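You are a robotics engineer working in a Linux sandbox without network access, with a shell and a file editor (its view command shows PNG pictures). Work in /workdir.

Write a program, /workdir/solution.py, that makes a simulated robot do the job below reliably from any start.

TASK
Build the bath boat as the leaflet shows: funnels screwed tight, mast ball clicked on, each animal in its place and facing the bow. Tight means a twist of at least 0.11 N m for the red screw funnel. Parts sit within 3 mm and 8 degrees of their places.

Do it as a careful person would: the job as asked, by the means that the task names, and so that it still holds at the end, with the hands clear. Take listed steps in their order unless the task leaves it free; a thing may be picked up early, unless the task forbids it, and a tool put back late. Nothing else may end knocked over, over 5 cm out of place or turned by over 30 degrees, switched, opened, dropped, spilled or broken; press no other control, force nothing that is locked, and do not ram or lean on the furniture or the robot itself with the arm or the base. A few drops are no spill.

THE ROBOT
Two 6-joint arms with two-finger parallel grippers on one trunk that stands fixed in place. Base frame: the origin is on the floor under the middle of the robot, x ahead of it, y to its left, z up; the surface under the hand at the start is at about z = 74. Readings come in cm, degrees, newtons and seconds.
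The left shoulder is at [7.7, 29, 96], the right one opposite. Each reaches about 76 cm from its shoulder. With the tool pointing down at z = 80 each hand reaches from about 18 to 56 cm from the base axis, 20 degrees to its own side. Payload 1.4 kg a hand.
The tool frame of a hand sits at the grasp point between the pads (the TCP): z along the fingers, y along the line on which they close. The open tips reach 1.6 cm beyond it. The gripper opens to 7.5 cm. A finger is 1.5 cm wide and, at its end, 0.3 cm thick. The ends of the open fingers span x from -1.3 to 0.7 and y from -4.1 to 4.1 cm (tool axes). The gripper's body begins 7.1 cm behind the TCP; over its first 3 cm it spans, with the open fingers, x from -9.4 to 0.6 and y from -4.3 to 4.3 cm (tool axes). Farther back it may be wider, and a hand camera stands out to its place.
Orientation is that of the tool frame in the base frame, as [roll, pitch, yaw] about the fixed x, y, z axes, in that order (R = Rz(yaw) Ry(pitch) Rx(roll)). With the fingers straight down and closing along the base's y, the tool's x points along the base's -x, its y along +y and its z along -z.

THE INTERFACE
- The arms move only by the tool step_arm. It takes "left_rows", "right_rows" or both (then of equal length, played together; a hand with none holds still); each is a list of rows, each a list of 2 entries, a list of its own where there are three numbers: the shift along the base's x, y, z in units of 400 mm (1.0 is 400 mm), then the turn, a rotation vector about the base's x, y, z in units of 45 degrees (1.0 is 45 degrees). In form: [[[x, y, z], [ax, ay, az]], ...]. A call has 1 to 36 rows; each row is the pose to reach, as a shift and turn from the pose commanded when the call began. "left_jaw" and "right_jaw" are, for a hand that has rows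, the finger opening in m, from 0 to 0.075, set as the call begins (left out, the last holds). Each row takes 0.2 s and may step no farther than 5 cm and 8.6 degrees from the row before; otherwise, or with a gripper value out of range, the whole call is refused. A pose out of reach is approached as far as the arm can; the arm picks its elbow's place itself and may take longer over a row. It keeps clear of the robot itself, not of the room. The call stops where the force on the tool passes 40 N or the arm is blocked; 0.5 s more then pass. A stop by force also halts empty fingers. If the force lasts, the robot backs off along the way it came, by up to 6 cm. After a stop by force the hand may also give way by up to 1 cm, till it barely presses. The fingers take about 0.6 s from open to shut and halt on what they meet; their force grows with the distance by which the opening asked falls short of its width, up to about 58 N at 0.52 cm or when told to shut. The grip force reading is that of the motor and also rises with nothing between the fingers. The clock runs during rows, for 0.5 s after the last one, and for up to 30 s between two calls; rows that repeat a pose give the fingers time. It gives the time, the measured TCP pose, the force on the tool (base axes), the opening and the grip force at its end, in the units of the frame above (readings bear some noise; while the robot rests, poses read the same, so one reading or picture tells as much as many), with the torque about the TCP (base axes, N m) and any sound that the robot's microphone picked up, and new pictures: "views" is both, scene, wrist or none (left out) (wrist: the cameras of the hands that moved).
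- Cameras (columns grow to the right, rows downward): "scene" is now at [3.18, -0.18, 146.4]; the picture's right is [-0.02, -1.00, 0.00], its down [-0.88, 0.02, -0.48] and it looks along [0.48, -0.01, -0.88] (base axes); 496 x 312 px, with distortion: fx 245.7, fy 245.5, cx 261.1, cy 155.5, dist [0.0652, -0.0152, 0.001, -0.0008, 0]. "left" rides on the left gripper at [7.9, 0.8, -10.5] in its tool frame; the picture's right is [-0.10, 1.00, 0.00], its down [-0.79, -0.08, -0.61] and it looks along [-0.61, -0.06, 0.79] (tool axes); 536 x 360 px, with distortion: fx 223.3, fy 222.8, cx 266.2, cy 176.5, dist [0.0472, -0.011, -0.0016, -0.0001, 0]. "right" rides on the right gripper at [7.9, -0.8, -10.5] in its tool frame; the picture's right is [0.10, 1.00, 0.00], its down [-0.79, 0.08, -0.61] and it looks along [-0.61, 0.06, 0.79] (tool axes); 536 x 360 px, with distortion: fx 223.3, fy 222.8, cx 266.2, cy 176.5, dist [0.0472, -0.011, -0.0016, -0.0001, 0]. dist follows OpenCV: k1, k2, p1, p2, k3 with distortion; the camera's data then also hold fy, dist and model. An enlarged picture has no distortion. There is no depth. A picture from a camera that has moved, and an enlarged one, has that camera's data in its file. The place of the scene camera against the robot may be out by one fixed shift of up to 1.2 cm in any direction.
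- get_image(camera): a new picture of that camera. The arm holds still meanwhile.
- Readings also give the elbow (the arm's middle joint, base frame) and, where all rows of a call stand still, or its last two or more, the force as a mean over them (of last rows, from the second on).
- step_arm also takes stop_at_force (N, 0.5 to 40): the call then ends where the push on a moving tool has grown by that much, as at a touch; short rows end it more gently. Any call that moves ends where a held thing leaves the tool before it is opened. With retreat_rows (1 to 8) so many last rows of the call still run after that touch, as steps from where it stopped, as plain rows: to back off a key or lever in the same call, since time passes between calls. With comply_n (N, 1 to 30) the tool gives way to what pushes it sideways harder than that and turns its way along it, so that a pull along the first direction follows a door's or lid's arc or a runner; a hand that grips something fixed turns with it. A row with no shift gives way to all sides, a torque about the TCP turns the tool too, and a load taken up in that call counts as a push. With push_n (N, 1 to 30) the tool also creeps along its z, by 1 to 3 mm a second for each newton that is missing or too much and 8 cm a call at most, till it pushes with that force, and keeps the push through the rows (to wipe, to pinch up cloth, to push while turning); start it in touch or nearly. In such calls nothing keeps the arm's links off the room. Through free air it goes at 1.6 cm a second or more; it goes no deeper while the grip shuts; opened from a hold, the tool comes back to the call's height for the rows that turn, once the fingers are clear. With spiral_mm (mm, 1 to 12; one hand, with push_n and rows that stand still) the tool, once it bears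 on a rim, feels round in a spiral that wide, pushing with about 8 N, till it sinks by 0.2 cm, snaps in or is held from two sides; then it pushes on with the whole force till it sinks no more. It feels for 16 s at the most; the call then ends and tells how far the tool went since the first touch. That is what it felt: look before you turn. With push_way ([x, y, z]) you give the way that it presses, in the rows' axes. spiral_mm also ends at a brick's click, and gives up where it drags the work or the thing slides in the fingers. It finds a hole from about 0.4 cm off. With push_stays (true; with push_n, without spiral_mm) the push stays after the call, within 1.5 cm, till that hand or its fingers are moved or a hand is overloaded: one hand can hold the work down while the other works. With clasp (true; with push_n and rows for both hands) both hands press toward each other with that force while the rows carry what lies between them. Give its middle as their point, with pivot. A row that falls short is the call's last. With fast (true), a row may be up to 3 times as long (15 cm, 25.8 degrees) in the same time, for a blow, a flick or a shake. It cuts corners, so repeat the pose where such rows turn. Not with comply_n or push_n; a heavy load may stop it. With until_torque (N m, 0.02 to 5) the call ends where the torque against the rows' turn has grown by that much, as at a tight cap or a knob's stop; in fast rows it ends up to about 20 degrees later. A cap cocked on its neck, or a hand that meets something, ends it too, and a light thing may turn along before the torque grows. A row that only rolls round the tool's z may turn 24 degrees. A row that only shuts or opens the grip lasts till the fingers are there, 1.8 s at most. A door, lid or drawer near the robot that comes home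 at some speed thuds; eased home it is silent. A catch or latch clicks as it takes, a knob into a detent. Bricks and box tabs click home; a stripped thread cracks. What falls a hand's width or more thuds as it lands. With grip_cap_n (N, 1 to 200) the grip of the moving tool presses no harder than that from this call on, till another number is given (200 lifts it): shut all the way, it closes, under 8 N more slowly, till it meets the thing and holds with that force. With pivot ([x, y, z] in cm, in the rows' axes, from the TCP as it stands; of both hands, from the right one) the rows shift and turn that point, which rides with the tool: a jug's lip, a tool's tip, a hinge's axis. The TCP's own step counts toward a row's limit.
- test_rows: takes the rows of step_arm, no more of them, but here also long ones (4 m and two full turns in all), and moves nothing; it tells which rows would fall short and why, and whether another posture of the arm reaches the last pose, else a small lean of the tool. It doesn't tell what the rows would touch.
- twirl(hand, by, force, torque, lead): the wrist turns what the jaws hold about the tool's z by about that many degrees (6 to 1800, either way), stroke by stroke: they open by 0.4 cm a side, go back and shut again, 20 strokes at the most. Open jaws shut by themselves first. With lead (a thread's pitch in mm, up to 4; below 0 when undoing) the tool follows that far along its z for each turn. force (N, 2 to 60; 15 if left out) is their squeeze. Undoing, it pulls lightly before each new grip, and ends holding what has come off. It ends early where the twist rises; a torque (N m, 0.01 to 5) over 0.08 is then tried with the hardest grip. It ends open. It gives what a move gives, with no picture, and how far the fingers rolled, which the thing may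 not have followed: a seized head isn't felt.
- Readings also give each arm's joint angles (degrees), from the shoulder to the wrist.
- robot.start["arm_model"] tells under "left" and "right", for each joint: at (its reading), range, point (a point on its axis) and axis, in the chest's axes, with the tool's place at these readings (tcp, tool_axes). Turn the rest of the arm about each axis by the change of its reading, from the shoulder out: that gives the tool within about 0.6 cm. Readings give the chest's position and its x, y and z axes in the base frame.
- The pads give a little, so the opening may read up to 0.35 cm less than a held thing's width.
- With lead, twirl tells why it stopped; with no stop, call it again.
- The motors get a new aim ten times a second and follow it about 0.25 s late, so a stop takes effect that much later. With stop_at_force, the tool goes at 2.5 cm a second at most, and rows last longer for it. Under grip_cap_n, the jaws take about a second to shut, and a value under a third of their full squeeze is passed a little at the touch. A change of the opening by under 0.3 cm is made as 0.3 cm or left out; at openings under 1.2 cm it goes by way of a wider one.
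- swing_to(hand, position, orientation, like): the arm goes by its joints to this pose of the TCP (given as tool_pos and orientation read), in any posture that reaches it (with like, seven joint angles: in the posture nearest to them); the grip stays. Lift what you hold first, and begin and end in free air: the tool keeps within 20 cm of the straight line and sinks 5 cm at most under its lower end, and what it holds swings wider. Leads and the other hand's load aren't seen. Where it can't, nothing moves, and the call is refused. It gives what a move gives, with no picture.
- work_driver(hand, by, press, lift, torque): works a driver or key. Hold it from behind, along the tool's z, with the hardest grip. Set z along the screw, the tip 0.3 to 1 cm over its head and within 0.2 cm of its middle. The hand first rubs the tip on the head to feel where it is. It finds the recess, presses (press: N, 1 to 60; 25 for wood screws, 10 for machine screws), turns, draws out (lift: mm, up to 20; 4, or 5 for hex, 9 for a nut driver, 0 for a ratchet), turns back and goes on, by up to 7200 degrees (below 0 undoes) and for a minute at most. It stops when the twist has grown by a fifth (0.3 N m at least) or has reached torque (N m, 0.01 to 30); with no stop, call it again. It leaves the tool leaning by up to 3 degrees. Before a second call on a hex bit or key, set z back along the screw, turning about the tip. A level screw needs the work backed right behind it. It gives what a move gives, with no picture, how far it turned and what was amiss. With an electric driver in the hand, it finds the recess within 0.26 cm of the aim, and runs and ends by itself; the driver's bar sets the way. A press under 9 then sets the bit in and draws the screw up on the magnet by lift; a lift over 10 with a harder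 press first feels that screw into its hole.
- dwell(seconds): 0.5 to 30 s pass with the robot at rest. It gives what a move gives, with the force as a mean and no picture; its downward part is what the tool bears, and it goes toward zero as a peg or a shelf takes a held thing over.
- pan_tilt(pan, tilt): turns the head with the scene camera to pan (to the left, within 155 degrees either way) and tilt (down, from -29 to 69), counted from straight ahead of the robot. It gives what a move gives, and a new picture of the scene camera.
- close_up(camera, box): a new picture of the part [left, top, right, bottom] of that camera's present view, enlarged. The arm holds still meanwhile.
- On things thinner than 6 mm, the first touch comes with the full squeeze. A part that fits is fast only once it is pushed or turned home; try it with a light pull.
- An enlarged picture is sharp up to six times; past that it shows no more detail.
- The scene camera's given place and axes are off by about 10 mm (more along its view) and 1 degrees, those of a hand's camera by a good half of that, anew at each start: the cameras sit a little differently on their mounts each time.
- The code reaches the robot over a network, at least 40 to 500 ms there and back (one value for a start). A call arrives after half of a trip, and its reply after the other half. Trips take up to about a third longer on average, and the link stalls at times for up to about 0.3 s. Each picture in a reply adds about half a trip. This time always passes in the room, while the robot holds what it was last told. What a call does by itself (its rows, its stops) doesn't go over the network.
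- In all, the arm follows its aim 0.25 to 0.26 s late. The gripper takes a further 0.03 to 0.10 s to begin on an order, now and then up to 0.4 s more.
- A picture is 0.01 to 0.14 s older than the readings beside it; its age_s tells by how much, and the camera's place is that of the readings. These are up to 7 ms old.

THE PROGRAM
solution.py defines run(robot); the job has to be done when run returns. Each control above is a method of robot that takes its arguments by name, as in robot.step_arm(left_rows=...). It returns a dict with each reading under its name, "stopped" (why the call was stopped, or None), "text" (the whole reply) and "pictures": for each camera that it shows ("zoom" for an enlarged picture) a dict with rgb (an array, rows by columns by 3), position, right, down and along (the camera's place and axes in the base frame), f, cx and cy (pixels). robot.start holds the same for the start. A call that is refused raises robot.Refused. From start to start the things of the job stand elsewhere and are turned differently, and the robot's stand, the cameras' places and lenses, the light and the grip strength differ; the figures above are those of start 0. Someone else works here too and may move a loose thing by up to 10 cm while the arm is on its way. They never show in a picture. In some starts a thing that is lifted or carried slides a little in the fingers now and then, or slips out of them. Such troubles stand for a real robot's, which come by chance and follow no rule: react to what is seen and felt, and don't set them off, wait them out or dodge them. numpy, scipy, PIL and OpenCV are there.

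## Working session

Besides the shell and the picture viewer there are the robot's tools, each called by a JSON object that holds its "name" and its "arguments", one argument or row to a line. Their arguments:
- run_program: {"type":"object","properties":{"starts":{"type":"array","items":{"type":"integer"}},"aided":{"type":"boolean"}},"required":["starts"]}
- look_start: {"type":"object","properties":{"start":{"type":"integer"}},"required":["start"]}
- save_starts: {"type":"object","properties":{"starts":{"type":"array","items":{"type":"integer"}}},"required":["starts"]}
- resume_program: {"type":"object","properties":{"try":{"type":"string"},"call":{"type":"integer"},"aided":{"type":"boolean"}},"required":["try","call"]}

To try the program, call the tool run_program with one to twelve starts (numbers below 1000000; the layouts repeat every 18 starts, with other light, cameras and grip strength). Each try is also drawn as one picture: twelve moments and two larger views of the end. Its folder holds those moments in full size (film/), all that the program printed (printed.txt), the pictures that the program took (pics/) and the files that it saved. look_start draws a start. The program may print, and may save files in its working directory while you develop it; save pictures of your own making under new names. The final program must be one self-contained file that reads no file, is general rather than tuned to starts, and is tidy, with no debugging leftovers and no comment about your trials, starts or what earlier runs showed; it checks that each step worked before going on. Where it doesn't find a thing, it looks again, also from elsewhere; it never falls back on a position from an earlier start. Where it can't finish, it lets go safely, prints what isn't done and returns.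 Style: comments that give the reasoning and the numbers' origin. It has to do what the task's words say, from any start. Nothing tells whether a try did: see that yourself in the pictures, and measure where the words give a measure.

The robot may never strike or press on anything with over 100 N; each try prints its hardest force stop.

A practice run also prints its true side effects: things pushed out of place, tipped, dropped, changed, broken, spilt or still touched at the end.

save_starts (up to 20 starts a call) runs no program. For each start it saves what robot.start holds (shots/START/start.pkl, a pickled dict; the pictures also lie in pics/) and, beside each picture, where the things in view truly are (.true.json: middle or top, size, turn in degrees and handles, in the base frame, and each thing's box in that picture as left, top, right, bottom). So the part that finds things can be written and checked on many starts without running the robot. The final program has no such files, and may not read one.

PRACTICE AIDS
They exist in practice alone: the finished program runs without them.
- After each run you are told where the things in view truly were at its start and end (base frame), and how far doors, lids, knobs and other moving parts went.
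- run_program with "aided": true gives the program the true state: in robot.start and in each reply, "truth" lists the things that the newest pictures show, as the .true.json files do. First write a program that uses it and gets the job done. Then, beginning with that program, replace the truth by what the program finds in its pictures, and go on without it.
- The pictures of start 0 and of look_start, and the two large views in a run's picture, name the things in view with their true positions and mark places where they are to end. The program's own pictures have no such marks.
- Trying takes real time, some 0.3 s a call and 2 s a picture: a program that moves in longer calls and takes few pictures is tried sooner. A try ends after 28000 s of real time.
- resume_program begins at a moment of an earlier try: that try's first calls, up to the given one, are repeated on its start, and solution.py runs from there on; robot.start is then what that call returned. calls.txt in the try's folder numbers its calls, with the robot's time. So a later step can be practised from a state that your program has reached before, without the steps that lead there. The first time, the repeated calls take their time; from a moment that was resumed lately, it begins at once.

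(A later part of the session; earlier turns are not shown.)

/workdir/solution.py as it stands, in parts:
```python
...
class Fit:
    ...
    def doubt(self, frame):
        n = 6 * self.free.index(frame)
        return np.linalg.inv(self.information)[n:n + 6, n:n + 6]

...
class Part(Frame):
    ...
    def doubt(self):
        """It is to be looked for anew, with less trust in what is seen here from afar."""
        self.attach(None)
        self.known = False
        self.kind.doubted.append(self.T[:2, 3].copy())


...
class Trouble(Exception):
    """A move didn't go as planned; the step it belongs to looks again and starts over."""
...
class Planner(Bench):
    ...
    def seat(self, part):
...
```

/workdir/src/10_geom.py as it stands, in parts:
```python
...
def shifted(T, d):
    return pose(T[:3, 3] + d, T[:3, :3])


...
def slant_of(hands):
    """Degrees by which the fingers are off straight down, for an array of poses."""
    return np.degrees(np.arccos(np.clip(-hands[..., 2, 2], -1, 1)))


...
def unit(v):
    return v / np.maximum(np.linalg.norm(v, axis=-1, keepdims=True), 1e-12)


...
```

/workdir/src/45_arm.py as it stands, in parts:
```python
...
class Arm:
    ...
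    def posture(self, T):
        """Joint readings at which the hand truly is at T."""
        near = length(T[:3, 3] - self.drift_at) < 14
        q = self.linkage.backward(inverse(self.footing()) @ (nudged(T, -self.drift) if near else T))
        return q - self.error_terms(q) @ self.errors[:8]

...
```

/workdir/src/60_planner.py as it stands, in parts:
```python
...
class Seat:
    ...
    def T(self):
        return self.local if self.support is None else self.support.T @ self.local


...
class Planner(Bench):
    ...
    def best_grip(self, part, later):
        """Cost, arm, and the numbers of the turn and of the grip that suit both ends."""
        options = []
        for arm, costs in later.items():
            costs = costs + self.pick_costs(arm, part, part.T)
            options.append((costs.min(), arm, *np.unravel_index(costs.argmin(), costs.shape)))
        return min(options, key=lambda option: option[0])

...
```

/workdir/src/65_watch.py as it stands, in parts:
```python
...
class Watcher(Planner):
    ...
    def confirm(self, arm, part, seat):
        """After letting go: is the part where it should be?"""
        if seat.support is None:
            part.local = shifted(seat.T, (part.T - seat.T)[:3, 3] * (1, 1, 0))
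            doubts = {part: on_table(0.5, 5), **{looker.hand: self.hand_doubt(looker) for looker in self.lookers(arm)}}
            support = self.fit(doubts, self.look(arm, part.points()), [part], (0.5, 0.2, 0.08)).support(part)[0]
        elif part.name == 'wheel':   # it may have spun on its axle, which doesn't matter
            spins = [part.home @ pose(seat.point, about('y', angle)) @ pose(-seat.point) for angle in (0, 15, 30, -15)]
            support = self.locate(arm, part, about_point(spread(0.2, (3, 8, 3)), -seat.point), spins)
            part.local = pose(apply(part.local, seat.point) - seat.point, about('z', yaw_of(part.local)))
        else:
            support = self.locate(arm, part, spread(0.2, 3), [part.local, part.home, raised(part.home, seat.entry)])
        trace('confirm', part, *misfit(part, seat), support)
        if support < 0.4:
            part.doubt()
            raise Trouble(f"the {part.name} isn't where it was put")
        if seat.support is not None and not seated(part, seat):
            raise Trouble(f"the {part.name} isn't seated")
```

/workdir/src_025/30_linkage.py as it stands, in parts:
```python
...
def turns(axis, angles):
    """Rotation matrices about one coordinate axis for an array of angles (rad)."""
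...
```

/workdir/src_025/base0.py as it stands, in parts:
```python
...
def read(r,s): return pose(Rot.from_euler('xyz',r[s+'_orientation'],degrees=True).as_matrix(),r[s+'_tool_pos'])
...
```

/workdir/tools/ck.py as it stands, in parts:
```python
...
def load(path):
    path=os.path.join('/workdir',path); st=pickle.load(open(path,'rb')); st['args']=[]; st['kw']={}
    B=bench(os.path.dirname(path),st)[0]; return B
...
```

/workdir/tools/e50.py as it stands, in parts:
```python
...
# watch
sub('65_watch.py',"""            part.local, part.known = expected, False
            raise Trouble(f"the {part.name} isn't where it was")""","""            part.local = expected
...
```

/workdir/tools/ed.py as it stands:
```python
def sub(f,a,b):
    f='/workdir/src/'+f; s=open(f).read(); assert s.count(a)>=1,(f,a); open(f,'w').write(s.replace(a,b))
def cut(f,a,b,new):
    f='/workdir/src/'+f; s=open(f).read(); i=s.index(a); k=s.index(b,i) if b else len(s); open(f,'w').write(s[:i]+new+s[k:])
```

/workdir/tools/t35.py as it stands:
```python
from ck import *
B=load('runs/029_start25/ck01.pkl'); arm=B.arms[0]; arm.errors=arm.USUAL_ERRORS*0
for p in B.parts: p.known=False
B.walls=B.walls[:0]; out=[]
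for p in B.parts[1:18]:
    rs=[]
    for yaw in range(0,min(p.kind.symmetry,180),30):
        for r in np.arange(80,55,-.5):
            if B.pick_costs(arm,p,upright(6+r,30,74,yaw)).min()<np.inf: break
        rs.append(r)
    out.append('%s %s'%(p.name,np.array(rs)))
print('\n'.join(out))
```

View /workdir/pics/a.png

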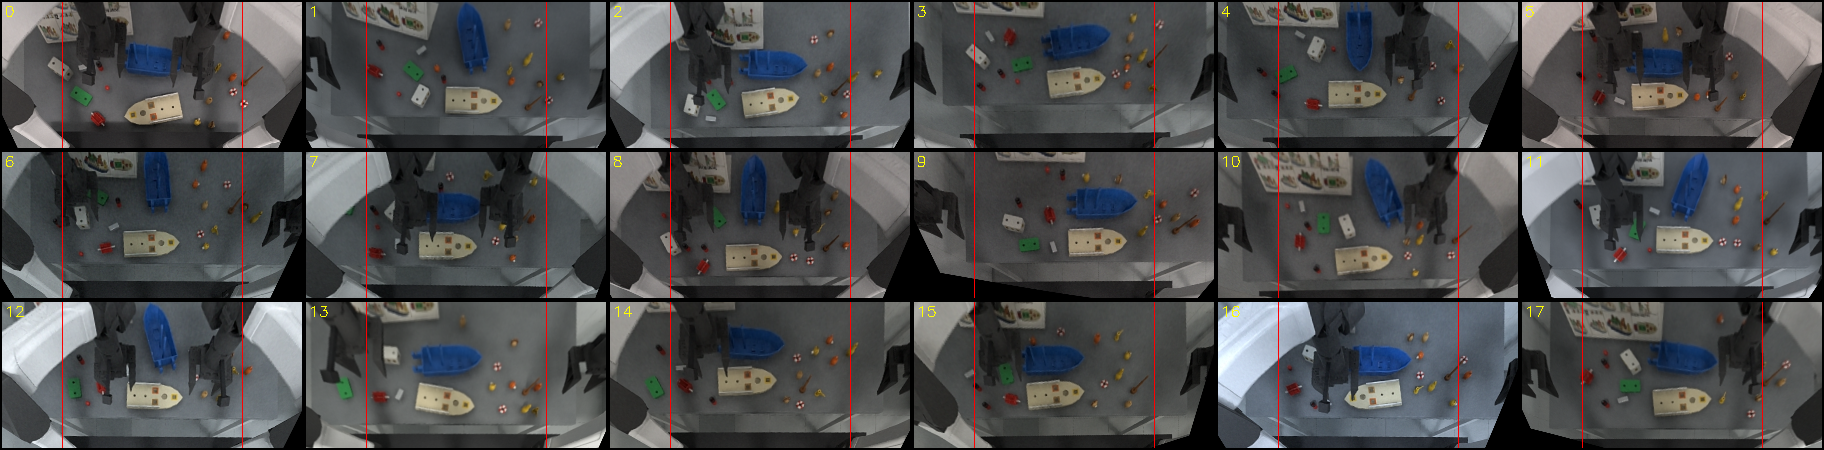

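```bash
cd /workdir/tools && python - <<'E'
from ed import *
sub('65_watch.py','''        if support < 0.4:
            part.doubt()
            raise Trouble(f"the {part.name} isn't where it was put")''','''        if support < (0.4 if seat.support else 0.25):   # on the table it is measured anew anyway
            part.doubt()
            raise Trouble(f"the {part.name} isn't where it was put")''')
E
cat > final.py <<'E'
# final.py : build /workdir/solution.py without the development hooks
import ast,glob,sys
src='\n\n\n'.join(open(p).read().strip('\n') for p in sorted(glob.glob('/workdir/src/[0-9][0-9]_*.py')))+'\n'
lines=src.split('\n'); drop=set()
for node in ast.walk(ast.parse(src)):
    if isinstance(node,ast.Expr) and isinstance(node.value,ast.Call) and getattr(node.value.func,'id','')=='trace':
        drop|=set(range(node.lineno-1,node.end_lineno))
out='\n'.join(l for k,l in enumerate(lines) if k not in drop)
ast.parse(out); assert 'trace' not in out
open(sys.argv[1] if len(sys.argv)>1 else '/workdir/solution.py','w').write(out)
print(len(out),'bytes',out.count('\n'),'lines; long:',sum(len(l)>120 for l in out.split('\n')))
E
python final.py /tmp/final.py; python -m pyflakes /tmp/final.py; python t35.py; cat t15.py
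```

```text
149987 bytes 2863 lines; long: 13
deck [66.5 68.  66.  58.5 63.  65. ]
wheel [73.  73.  69.5 72.  69.5 73. ]
ballast [71.  71.  68.5 71.  68.5 71. ]
cabin [72.  70.5 67.  58.5 67.  70.5]
roof [71.  70.5 66.  56.  66.  70.5]
funnel [72.5]
mast [73.]
buoy [72.]
pennant [72.  71.5 68.5 62.  69.5 72. ]
ball [71.]
fox body [73. 73. 73.]
fox head [71.5 71.5 71.  71.  71.  71.5]
lion body [73. 73. 73.]
lion head [72.5 71.  70.5 71.  71.  71. ]
giraffe body [73. 73. 73.]
giraffe head [71.5 71.5 71.  71.  71.  71.5]
funnel [72.5]
from lib import *
import lib
lib.trace=lambda *a:0
class R: pass
class Planned(Exception): pass
for n in map(int,sys.argv[1:] or range(18)):
    R.start=pickle.load(open(f'shots/{n}/start.pkl','rb')); B=Builder(R); t0=time.time()
    for k,T in map(true_pose,truth(n)):
        p=next((p for p in B.parts if p.name==k and not p.known),None)
        if p: p.local=T; p.known=True
    for a in B.arms: a.q=a.target=a.linkage.backward(hand_pose((22,46*a.sign,98),45*a.sign,15)); a.update_frames()
    B.first_seen=[B.deck.T]; B.front=min(p.points()[:,0].min() for p in B.parts if p.known); site=B.site=B.building_sites()[0]; out=['site %s %.0f'%(site[:2,3].round(),yaw_of(site))]
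    def tr(p,seat,arms):
        c,arm,*_=B.best_grip(p,B.later_costs(p,seat,arms))
        if c>8:
            c2,stop=B.stopover(p,seat); out.append('%s %.0f/%.0f'%(p.name,c,c2))
    hull,deck,right=B.hull,B.deck,B.arms[1]
    first, start = {right: B.pick_costs(right, deck, deck.T).min(0)}, hull.local
    hull.local = site; c0,stop=B.stopover(deck, B.seat(deck), first)
    later = B.later_costs(deck, stop or B.seat(deck), [right]); hull.local = start
    c,arm,t,k=B.best_grip(B.deck,later); arm.held=B.deck; B.deck.parent=arm.hand; B.deck.local=inverse(B.deck.kind.grips[k]); arm.opening=.4
    B.deck.known=False; tr(B.hull,Seat(None,site),B.arms[:1]); B.hull.local=site; B.hull.done=True; B.deck.known=True
    c,stop=B.stopover(B.deck,B.seat(B.deck)); out.append('deck aside %.1f %.1f %s %.0f'%(c0,c,stop.T[:2,3].round(),yaw_of(stop.T)) if stop else 'NO DECK PLACE'); arm.held=None; B.deck.parent=None; B.deck.local=stop.T
    def grasp(part,later): raise Planned(B.best_grip(part,later))
    B.grasp=grasp; tows=[]
    for k in ORDER[1:]:
        p=next(p for p in B.parts if p.name==k and not p.done); seat=B.seat(p)
        if k in('wheel','cabin','roof','mast','ball','fox head'):
            for _ in range(50):
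                d=B.random.uniform(-7,7,2); T=shifted(site,(*d,0))@upright(0,0,0,B.random.uniform(-45,45))
                if B.standing_room(hull,T[None])[0][0]>.5 and awkwardness(T)>awkwardness(site)+.7: break
            hull.local=T
            pl=B.tow_plan(); tows.append("%s%.0f"%(pl[1].name[0],B.best_grip(*pl[1:])[0]) if pl else "-")
            hull.local=site
        if p.known: tr(p,seat,B.arms)
        p.local=seat.local; p.parent=seat.support; p.known=p.done=True
    pennant=[p for p in B.parts if p.name=='pennant'][0]; hands=pennant.T@np.array([row[0] for row in grips((-2.9, 0, 2.3), 0, (0, 180), (0.6,))])
    print(n,'; '.join(out),'tows',*tows,'trim',['%.1f'%posture_costs(a,hands,4.,B.obstacles(a,pennant),0).min() for a in B.arms],'%.0fs'%(time.time()-t0),flush=True)
python3.13: No module named pyflakes
```

```bash
cd /workdir && cat src/20_mesh.py src/30_linkage.py; sed -n 90,200p src/25_shapes.py
```

```text
# --------------------------------------------------------------------------
# Shapes: meshes whose outlines and creases are compared with the pictures
# --------------------------------------------------------------------------

# Colours as they look once the table has been made neutral grey (RGB).
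PAINTS = {
    'table': (100, 100, 100), 'blue': (34, 66, 112), 'cream': (166, 153, 128),
    'white': (168, 164, 156), 'steel': (140, 140, 138), 'black': (42, 41, 41),
    'red': (124, 38, 33), 'green': (42, 100, 54), 'yellow': (160, 128, 36),
    'orange': (150, 76, 33), 'tan': (136, 100, 62), 'brown': (84, 52, 31),
    'navy': (32, 44, 60), 'shade': (90, 82, 65), 'stripes': (160, 104, 98), 'any': (55, 55, 55)}
PAINT = {name: n for n, name in enumerate(PAINTS)}


def circle(r, x=0.0, y=0.0, n=32):
    a = np.arange(n) * 2 * np.pi / n
    return np.column_stack([x + r * np.cos(a), y + r * np.sin(a)])


def rectangle(dx, dy, x=0.0, y=0.0, radius=0.0):
    signs = [(1, 1), (-1, 1), (-1, -1), (1, -1)]
    if not radius:
        return np.array(signs) * (dx / 2, dy / 2) + (x, y)
    arcs = [circle(radius, sx * (dx / 2 - radius), sy * (dy / 2 - radius), 20)[np.arange(5 * k, 5 * k + 6) % 20]
            for k, (sx, sy) in enumerate(signs)]
    return np.vstack(arcs) + (x, y)


def level(outline, z):
    return np.column_stack([outline, np.full(len(outline), z)])


class Shape:
    """Faces hide things; edges are what is looked for. Each edge knows the face to its left
    and to its right as seen from outside."""

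    def __init__(self):
        self.vertices = np.zeros((0, 3))
        self.triangles = np.zeros((0, 3), int)
        self.face_paint = np.zeros(0, int)
        self.edges = np.zeros((0, 2), int)
        self.normals = np.zeros((0, 2, 3))
        self.paints = np.zeros((0, 2), int)
        self.sharp = np.zeros(0, bool)

    def _add(self, vertices, triangles, face_paint, edges, normals, paints, sharp):
        n = len(self.vertices)
        self.vertices = np.vstack([self.vertices, vertices])
        self.triangles = np.vstack([self.triangles, triangles + n])
        self.face_paint = np.concatenate([self.face_paint, face_paint])
        self.edges = np.vstack([self.edges, edges + n])
        self.normals = np.vstack([self.normals, normals])
        self.paints = np.vstack([self.paints, paints])
        self.sharp = np.concatenate([self.sharp, sharp])
        return self

    def loft(self, rings, paint, T=None, creases=True):
        """A skin over rings (anticlockwise seen from above, from the bottom up), closed at
        both ends. paint is one name, or one for each band between two rings."""
        rings = np.array(rings, float)
        bands = [paint] * (len(rings) - 1) if isinstance(paint, str) else list(paint)
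        bands = np.array([PAINT[name] for name in [bands[0]] + bands + [bands[-1]]])
        ends = [np.broadcast_to(ring.mean(0), (1,) + ring.shape) for ring in (rings[0], rings[-1])]
        V = np.concatenate([ends[0], rings, ends[1]])
        if T is not None:
            V = apply(T, V)
        m, n = V.shape[:2]
        at = np.arange(m * n).reshape(m, n)
        after, W = np.roll(at, -1, 1), np.roll(V, -1, 1)
        area = np.cross(W[1:] - V[:-1], V[1:] - W[:-1])
        N, colour = unit(area), np.repeat(bands[:, None], n, 1)
        triangles = np.concatenate([np.stack([at[:-1], after[:-1], after[1:]], -1)[1:],
                                    np.stack([at[:-1], after[1:], at[1:]], -1)[:-1]]).reshape(-1, 3)
        face_paint = np.concatenate([colour[1:], colour[:-1]]).ravel()
        edges = np.concatenate([np.stack([at[1:-1], after[1:-1]], -1),
                                np.stack([at[1:-2], at[2:-1]], -1)]).reshape(-1, 2)
        normals = np.concatenate([np.stack([N[1:], N[:-1]], 2),
                                  np.stack([np.roll(N, 1, 1), N], 2)[1:-1]]).reshape(-1, 2, 3)
        paints = np.concatenate([np.stack([colour[1:], colour[:-1]], -1),
                                 np.stack([colour, colour], -1)[1:-1]]).reshape(-1, 2)
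        bend = np.sum(normals[:, 0] * normals[:, 1], 1)
        sharp = (creases & (bend < 0.6)) | (paints[:, 0] != paints[:, 1])
        return self._add(V.reshape(-1, 3), triangles, face_paint, edges, normals, paints, sharp)

    def lathe(self, profile, paint, T=None, n=32, creases=True):
        """A body of revolution from (radius, height) pairs."""
        return self.loft([level(circle(max(r, 1e-3), n=n), z) for r, z in profile], paint, T, creases)

    def ring(self, profile, paint, T=None, creases=True):
        """A body of revolution with a hole: the profile is a closed loop."""
        first, n = len(self.triangles), 32
        self.lathe(list(profile) + [profile[0]], paint, T, n, creases)
        lids = first + len(profile) * n + np.arange(2 * n)
        self.triangles, self.face_paint = np.delete(self.triangles, lids, 0), np.delete(self.face_paint, lids)
        return self

    def prism(self, outline, bottom, top, paint, T=None):
        return self.loft([level(outline, bottom), level(outline, top)], paint, T)

    def ball(self, centre, r, paint, n=12):
        a = np.linspace(0, np.pi, n // 2 + 2)
        return self.lathe(np.column_stack([r * np.sin(a), -r * np.cos(a)]), paint, pose(centre), n, False)

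    def mark(self, outline, z, inside, outside, T=None, filled=False):
        """A closed line on a flat face: the rim of a hole or of a painted patch. Filled, it
        also counts as the background of other things."""
        T = np.eye(4) if T is None else T
        n = len(outline)
        edges = np.column_stack([np.arange(n), np.roll(np.arange(n), -1)])
        fan = np.insert(edges[1:-1], 0, 0, axis=1)[:n * filled]
        return self._add(apply(T, level(outline, z)), fan, np.full(len(fan), PAINT[inside]), edges,
                         np.tile(T[:3, 2], (n, 2, 1)), np.tile([PAINT[inside], PAINT[outside]], (n, 1)),
                         np.ones(n, bool))
# --------------------------------------------------------------------------
# Arm kinematics
# --------------------------------------------------------------------------

def turns(axis, angles):
    """Rotation matrices about one coordinate axis for an array of angles (rad)."""
    c, s = np.cos(angles), np.sin(angles)
    R = np.zeros(np.shape(angles) + (3, 3))
    i, j = (axis + 1) % 3, (axis + 2) % 3
    R[..., axis, axis], R[..., i, i], R[..., j, j], R[..., i, j], R[..., j, i] = 1, c, c, -s, s
    return R


class Linkage:
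    """Closed-form kinematics, for whole arrays of poses. The joints (rad) are: azimuth, three
    pitches (0 is straight on), the wrist's sideways bend and its roll."""

    # The model's ranges with a margin for the joints' sag; the elbow stays off its stretch.
    LOW = np.radians([-135, -60, 10, -70, -80, -114])
    HIGH = np.radians([135, 112, 150, 98, 80, 114])

    def __init__(self, model, chest):
        base, shoulder, _, elbow, wrist, bend, roll = np.array(model['point']) + chest
        roll_axis = unit(np.array(model['axis'][6]))
        centre = roll + roll_axis * ((bend - roll) @ roll_axis)
        self.base = np.array([base[0], base[1], shoulder[2]])
        self.offset = length(shoulder - self.base)
        self.links = np.array([length(elbow - shoulder), length(wrist - elbow), length(centre - wrist)])
        self.tcp = np.array(model['tool_axes']) @ (np.array(model['tcp']) + chest - centre)

    def joints(self, q):
        """Places of the shoulder, the elbow, the wrist's pitch joint and the wrist's centre."""
        pitch = np.cumsum(q[..., 1:4], -1)
        zero = np.zeros(q.shape[:-1] + (1,))
        out = self.offset + np.concatenate([zero, np.cumsum(self.links * np.sin(pitch), -1)], -1)
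        up = np.concatenate([zero, np.cumsum(self.links * np.cos(pitch), -1)], -1)
        return self.base + np.stack([out * np.cos(q[..., :1]), out * np.sin(q[..., :1]), up], -1)

    def forward(self, q):
        R = turns(2, q[..., 0]) @ turns(1, q[..., 1:4].sum(-1)) @ turns(0, q[..., 4]) @ turns(2, q[..., 5])
        T = np.zeros(q.shape[:-1] + (4, 4))
        T[..., :3, :3], T[..., :3, 3], T[..., 3, 3] = R, self.joints(q)[..., 3, :] + R @ self.tcp, 1
        return T

    def backward(self, T):
        """Elbow-up joints; beyond the reach the elbow comes out straight, which is out of range."""
        centre = T[..., :3, 3] - T[..., :3, :3] @ self.tcp - self.base
        azimuth = np.arctan2(centre[..., 1], centre[..., 0])
        M = turns(2, -azimuth) @ T[..., :3, :3]
        pitch = np.arctan2(M[..., 0, 2], M[..., 2, 2]) % (2 * np.pi)
        upper, fore, short = self.links
        out = np.hypot(centre[..., 0], centre[..., 1]) - self.offset - short * np.sin(pitch)
        up = centre[..., 2] - short * np.cos(pitch)
        elbow = np.arccos(np.clip((out ** 2 + up ** 2 - upper ** 2 - fore ** 2) / (2 * upper * fore), -1, 1))
        shoulder = np.arctan2(out, up) - np.arctan2(fore * np.sin(elbow), upper + fore * np.cos(elbow))
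        return np.stack([azimuth, shoulder, elbow, pitch - shoulder - elbow,
                         -np.arcsin(np.clip(M[..., 1, 2], -1, 1)), np.arctan2(M[..., 1, 0], M[..., 1, 1])], -1)

    def margin(self, q):
        """Degrees to the nearest joint limit; below zero the posture can't be taken."""
        return np.degrees(np.minimum(q - self.LOW, self.HIGH - q).min(-1))

    def axes(self, q):
        """A point on each joint's axis, and its direction."""
        shoulder, elbow, wrist, centre = self.joints(q)
        plane = turns(2, q[0])
        across = plane[:, 1]
        pitched = plane @ turns(1, q[1:4].sum())
        return (np.array([self.base, shoulder, elbow, wrist, centre, centre]),
                np.array([(0, 0, 1), across, across, across, pitched[:, 0], (pitched @ turns(0, q[4]))[:, 2]]))

    def jacobian(self, q, point=None):
        """Shift of a point that rides with the hand (the TCP if none is given), and turn."""
        point = self.forward(q)[:3, 3] if point is None else point
        places, ways = self.axes(q)
        return np.vstack([np.cross(ways, point - places).T, ways.T])

    def gravity(self, q):
        """Torque of the arm's own weight on each joint (N m), from rough masses: it only
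        gives the form of the sag, whose size is measured."""
        places, ways = self.axes(q)
        masses = [(1.3, (places[1] + places[2]) / 2), (0.9, (places[2] + places[3]) / 2), (0.45, places[3]),
                  (0.4, places[4]), (0.9, places[5] + 5 * ways[5])]
        torque = np.zeros(6)
        for last, (mass, at) in enumerate(masses, 2):
            lever = at - places[:last]
            torque[:last] += 0.0981 * mass * (lever[:, 0] * ways[:last, 1] - lever[:, 1] * ways[:last, 0])
        return torque

    s = Shape().lathe([(axle - 0.1, -4.3), (axle, -4.2), (axle, 4.2), (axle - 0.1, 4.3)], 'white', T, 20)
    s.prism(circle(0.91, n=12), -2.5, 2.5, 'red', T)
    for k in range(6):
        s.prism(rectangle(reach - 0.4, 0.24, reach / 2 + 0.2), -2.5, 2.5, 'red', T @ upright(0, 0, 0, 60 * k))
    for z in (-2.5, 2.3):
        s.ring([(inner, z), (rim, z), (rim, z + 0.2), (inner, z + 0.2)], 'red', T)
    return s


def funnel_shape():
    foot, cap, band = 1.20, 1.23, 2.57
    return Shape().lathe([(foot, 0), (foot, band), (cap, band + 0.001), (cap, 3.6), (0.9, 3.6)],
                         ['red', 'black', 'black', 'black'])


def ball_shape():
    radius, middle = 1.07, 0.89
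    a = np.linspace(math.acos(middle / radius), np.pi, 14)
    return Shape().lathe(np.column_stack([radius * np.sin(a), middle - radius * np.cos(a)]), 'red', creases=False)


def mast_shape():
    foot, step, shaft, shoulder, top = 1.40, 1.52, 0.49, 8.46, 0.32
    return Shape().lathe([(foot, 0), (foot, step), (shaft, step), (shaft, shoulder), (top, shoulder),
                          (top, 12.40), (0.16, 12.7)], 'brown')


def buoy_shape():
    a = np.arange(16) * np.pi / 8
    return Shape().ring(list(np.column_stack([1.25 + 0.63 * np.sin(a), 0.59 * (1 - np.cos(a))])), 'stripes',
                        creases=False)


def pennant_shape():
    flange, step, tube, bore = 1.10, 0.48, 0.75, 0.37
    s = Shape().lathe([(flange, 0), (flange, step), (tube, step), (tube, 3), (bore, 3), (bore, 1)], 'yellow')
    return s.prism(np.array([(-3.78, 2.08), (-0.6, 0.75), (-0.6, 3.00)]), -0.1, 0.1, 'yellow', pose(R=SIDEWAYS))


def body_shape(animal):
    profile = [(1.20, 1.00), (1.40, 1.40), (1.40, 2.80), (0.90, 3.80)]
    if animal == 'giraffe':
        profile.append((0.75, profile[-1][1] + 2.2))
    plinth, peg, tip, neck = 1.80, 0.80, 0.66, profile[-1][1]
    s = Shape().prism(rectangle(plinth, plinth), 0, profile[0][1], FUR[animal]).lathe(profile, FUR[animal])
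    return s.loft([level(rectangle(peg, peg), neck), level(rectangle(peg, peg), neck + 0.80),
                   level(rectangle(tip, tip), neck + PEG)], FUR[animal])


def head_shape(animal):
    fur = FUR[animal]
    s = Shape().lathe([(0.97, 0), (1.28, 0.34), (1.35, 0.48), (1.42, 1.16), (1.30, 1.88), (0.95, 2.32),
                       (0.62, 2.57), (0, 2.70)], fur, creases=False)
    tip, snout, nose = {'fox': (0.24, 2.29, 2.40), 'giraffe': (0.51, 2.19, 2.20), 'lion': (0.51, 1.70, 1.69)}[animal]
    s.lathe([(0.64, 1.31), (tip, snout)], 'white', pose((0, 0, 0.98), FORWARD), 20, False)
    s.ball((nose, 0, 1.07), 0.21, 'black')
    for side in (1, -1):
        s.ball((1.1, side * 0.6, 1.8), 0.16, 'black')
        if animal == 'fox':
            s.loft([level(circle(0.49, 0, side * 0.76, 12), 2.00), level(circle(0.06, 0, side * 0.75, 12), 3.38)],
                   fur, creases=False)
        if animal == 'giraffe':
            s.ball((0, side * 1.16, 2.22), 0.29, fur).ball((0, side * 0.42, 3.26), 0.24, 'brown')
            s.prism(circle(0.14, 0, side * 0.41, 10), 2.5, 3.2, fur)
        if animal == 'lion':
            s.ball((0.10, side * 1.14, 2.25), 0.36, fur)
    if animal == 'lion':
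        mane = circle(1, n=24) * np.tile([1.78, 1.52], 12)[:, None]
        s.prism(mane, -0.65, -0.05, 'brown', pose((0, 0, 1.80), about('x', -173) @ FORWARD))
    return s


# A finger in the tool's axes, from its root to its tip: z, x of its back and of its front
# (camera) edge, y of its inner and of its outer face.
FINGER = np.array([(-6.45, -7.0, 0.65, 0.41, 2.30), (-3.95, -5.45, 0.62, 0.25, 1.86),
                   (-2.45, -4.05, 0.60, 0.15, 1.25), (-1.25, -2.95, 0.58, 0.08, 0.77),
                   (0.37, -1.55, 0.57, 0.00, 0.49), (1.45, -0.31, 0.54, 0.01, 0.31),
                   (1.60, -0.27, 0.50, 0.06, 0.16)])


def finger_shape(side):
    rings = [level((np.array([(front, inner), (front, outer), (back, min(outer, inner + 0.15)), (back, inner)])
                    * (1, side))[::side], z) for z, back, front, inner, outer in FINGER]
    s = Shape().loft(rings, ['any'] + ['black'] * (len(rings) - 2))
    s.sharp[:] = False
    return s


def hand_shape():
    """The gripper's body, wrist and camera, only as something that hides other things."""
    s = Shape().prism(rectangle(10.6, 10, -4.1), -11, -6.6, 'any').prism(circle(3.6, -4.4, n=10), -27, -11, 'any')
    s.prism(circle(0.8, n=6), 0, 8.5, 'any', pose((-1.5, 0, -13.2), about('y', 78)))
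    return s.prism(rectangle(4, 4.4, 8.3), -13.6, -9.8, 'any')
```

```bash
cd /workdir/tools && cat ck.py; cat > t47.py <<'E'
from ck import *
for f in ('runs/029_start25/ck11.pkl','runs/031_start43/ck11.pkl'):
    B=load(f)
    for p in B.parts:
        if not p.done and p.known and p.T[0,3]>60:
            c,arm,t,k=B.best_grip(p,dict.fromkeys(B.arms,0)); T=p.T@p.kind.turns[t]@p.kind.approaches[k]
            print(f,p.name,p.T[:2,3],c,arm.side,'%.0f'%slant_of(T),p.kind.costs[k],np.degrees(arm.posture(T)).round(),arm.errors[8:11])
            base=p.local; way=unit(np.append((p.T[:3,3]-arm.linkage.base)[:2],0))
            for d in np.arange(0,3,.1):
                p.local=shifted(base,way*d)
                if B.best_grip(p,dict.fromkeys(B.arms,0))[0]==np.inf: print('  spare',d); break
            p.local=base
E
python t47.py; grep -h adjust ../runs/03*/log.txt ../runs/029*/log.txt | python -c "
import sys,re,numpy as np
V=[np.array(x.split(),float) for l in sys.stdin for x in re.findall(r'\[([^\]]*)\]',l)[1:]]
V=np.array([v for v in V if len(v)==13]); np.set_printoptions(precision=2,suppress=True,linewidth=200); print(len(V),V.mean(0),V.std(0),V.min(0),V.max(0),sep='\n')"
```

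```text
# B=load('runs/029_start36/ck18.pkl') : bench from a checkpoint, no robot
from replay import *
def load(path):
    path=os.path.join('/workdir',path); st=pickle.load(open(path,'rb')); st['args']=[]; st['kw']={}
    B=bench(os.path.dirname(path),st)[0]; return B
def named(B,n): return [p for p in B.parts if p.name==n and not p.done]
runs/029_start25/ck11.pkl buoy [72.18  4.41] 8.656660801937704 left 54 5.0 [-22.  84.  19.  26.  -7.  -8.] [-0.21  0.21 -0.04]
  spare 1.0
runs/029_start25/ck11.pkl pennant [ 72.12 -12.92] 6.307321431158628 right 54 0.0 [  9.  83.  16.  33. -31. -28.] [ 0.94 -0.32  0.03]
  spare 0.9
runs/029_start25/ck11.pkl giraffe head [ 69.44 -36.14] 1.8314224783978634 right 50 0.0 [-12.  72.  38.  32. -35. -39.] [ 0.94 -0.32  0.03]
runs/031_start43/ck11.pkl buoy [71.44  4.89] 8.672361552803807 left 54 5.0 [-22.  84.  19.  27.  -6.  -8.] [-1.05  0.39 -0.09]
  spare 1.0
runs/031_start43/ck11.pkl pennant [ 71.4  -12.45] 6.335384325269736 right 54 0.0 [  9.  83.  16.  33. -31. -28.] [ 0.27 -0.05  0.08]
  spare 0.9
runs/031_start43/ck11.pkl giraffe head [ 68.76 -35.65] 1.84421541163632 right 50 0.0 [-13.  72.  37.  32. -35. -39.] [ 0.27 -0.05  0.08]
48
[ 0.05  0.05  0.24 -0.15 -0.2   0.82  0.04  0.05  0.01 -0.01 -0.05  0.02 -0.37]
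[0.28 0.1  0.22 2.29 1.43 2.05 0.01 0.   0.86 0.22 0.16 0.31 0.19]
[-0.54 -0.21 -0.44 -3.41 -3.8  -3.07  0.02  0.05 -2.25 -0.59 -0.68 -0.54 -0.79]
[0.61 0.32 0.74 7.02 2.26 5.76 0.06 0.07 1.76 0.57 0.29 0.64 0.03]
```

```bash
cd /workdir/tools && cat > lint.py <<'E'
import ast,sys,re,collections
src=open(sys.argv[1]).read(); tree=ast.parse(src)
words=collections.Counter(re.findall(r'[A-Za-z_]\w*',re.sub(r'#.*','',src)))
for node in ast.walk(tree):
    if isinstance(node,(ast.FunctionDef,ast.ClassDef)) and words[node.name]<2 and node.name!='run': print('unused def',node.name)
    if isinstance(node,ast.FunctionDef):
        loads={n.id for n in ast.walk(node) if isinstance(n,ast.Name) and isinstance(n.ctx,ast.Load)}
        stores={n.id for n in ast.walk(node) if isinstance(n,ast.Name) and isinstance(n.ctx,ast.Store)}|{a.arg for a in node.args.args}|{h.name for h in ast.walk(node) if isinstance(h,ast.ExceptHandler) and h.name}
        if stores-loads-{'_','self'}: print(node.name,stores-loads-{'_','self'})
attr=collections.defaultdict(set)
for n in ast.walk(tree):
    if isinstance(n,ast.Attribute): attr[n.attr].add(type(n.ctx).__name__)
print('attrs never read',[a for a,c in attr.items() if c=={'Store'}])
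print('consts',[n.id for s in ast.walk(tree) if isinstance(s,ast.Assign) for t in s.targets for n in ast.walk(t) if isinstance(n,ast.Name) and n.id.isupper() and words[n.id]<2])
for n in tree.body:
    if isinstance(n,(ast.Import,ast.ImportFrom)):
        for a in n.names:
            if words[a.asname or a.name]<2: print('import',a.name)
for k,l in enumerate(src.split('\n'),1):
    if len(l)>120: print(k,l)
E
python final.py /tmp/final.py; python lint.py /tmp/final.py
```

```text
149987 bytes 2863 lines; long: 13
stray_places {'labels'}
update_frames {'wrist'}
align_head {'before'}
post_observer {'cost'}
look_from_above {'cost'}
attrs never read ['force']
consts []
597                         grips((0, 0, 1.3), 2.2, (0,), (0.55,), askew=25) + grips((0, 0, 1.3), 5, (90,), (0.55,), 1), topples=True),
606         'buoy': Kind(buoy_shape(), [cylinder(1.88, 0, 1.2)], ROUND, grips((0, 0, 0.6), 3.75, (0,), (0.3, 0.45), short=True)),
609                         + grips((0, 0, 2.1), 1.5, [y for y in around if abs(wrapped(y, 180)) <= 30], (0.4,), 2), topples=True),
622             head_shape(animal), [cylinder(1.4, 0, 2.6), (1.6, 0, 0.3, 1.7, 0.8, 0.55, 0), (-0.2, 0, 2, 3.5, 0.5, 1.1, 0)],
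1076         if all(length(difference(T @ same, other)[3:]) > math.radians(2 * step) for _, other in tried for same in kind.turns):
1104         a, b = [np.log(picture.colours(outline.found + shifts + side * outline.normal).sum(-1) + 24) for side in (1.5, -1.5)]
1557     return np.clip(options[bent.argmax() if bent.any() else -1], np.minimum(linkage.LOW, q), np.maximum(linkage.HIGH, q))
1818     pose at which it first meets what it goes into or over, with its point (in its own axes) that does. It is let go when it has fall (cm) still to go."""
1898         costs = posture_costs(arm, raised(seat.T, seat.fall) @ kind.turns[:, None] @ grips, np.minimum(widths + 2 * RELEASE, 7.5),
1924         columns = self.columns(self.arms[0], [other for other in self.parts if part in other.lineage()] + list(without), False)
2160             guesses = [(0, 0, 0), (0.5, 0, 0)] + [(0.2, swing, 0) for swing in (14, -14, 30, -30) if part.name != 'ball']
2335             places = {part: [np.append(spot[:2], TABLE) for spot, kinds in plan.spots(self.scenery(), [part.kind]) if kinds]
2652 ORDER = (['hull', 'wheel', 'ballast', 'deck', 'cabin', 'roof', 'funnel', 'funnel', 'mast', 'buoy', 'buoy', 'pennant', 'ball']
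```

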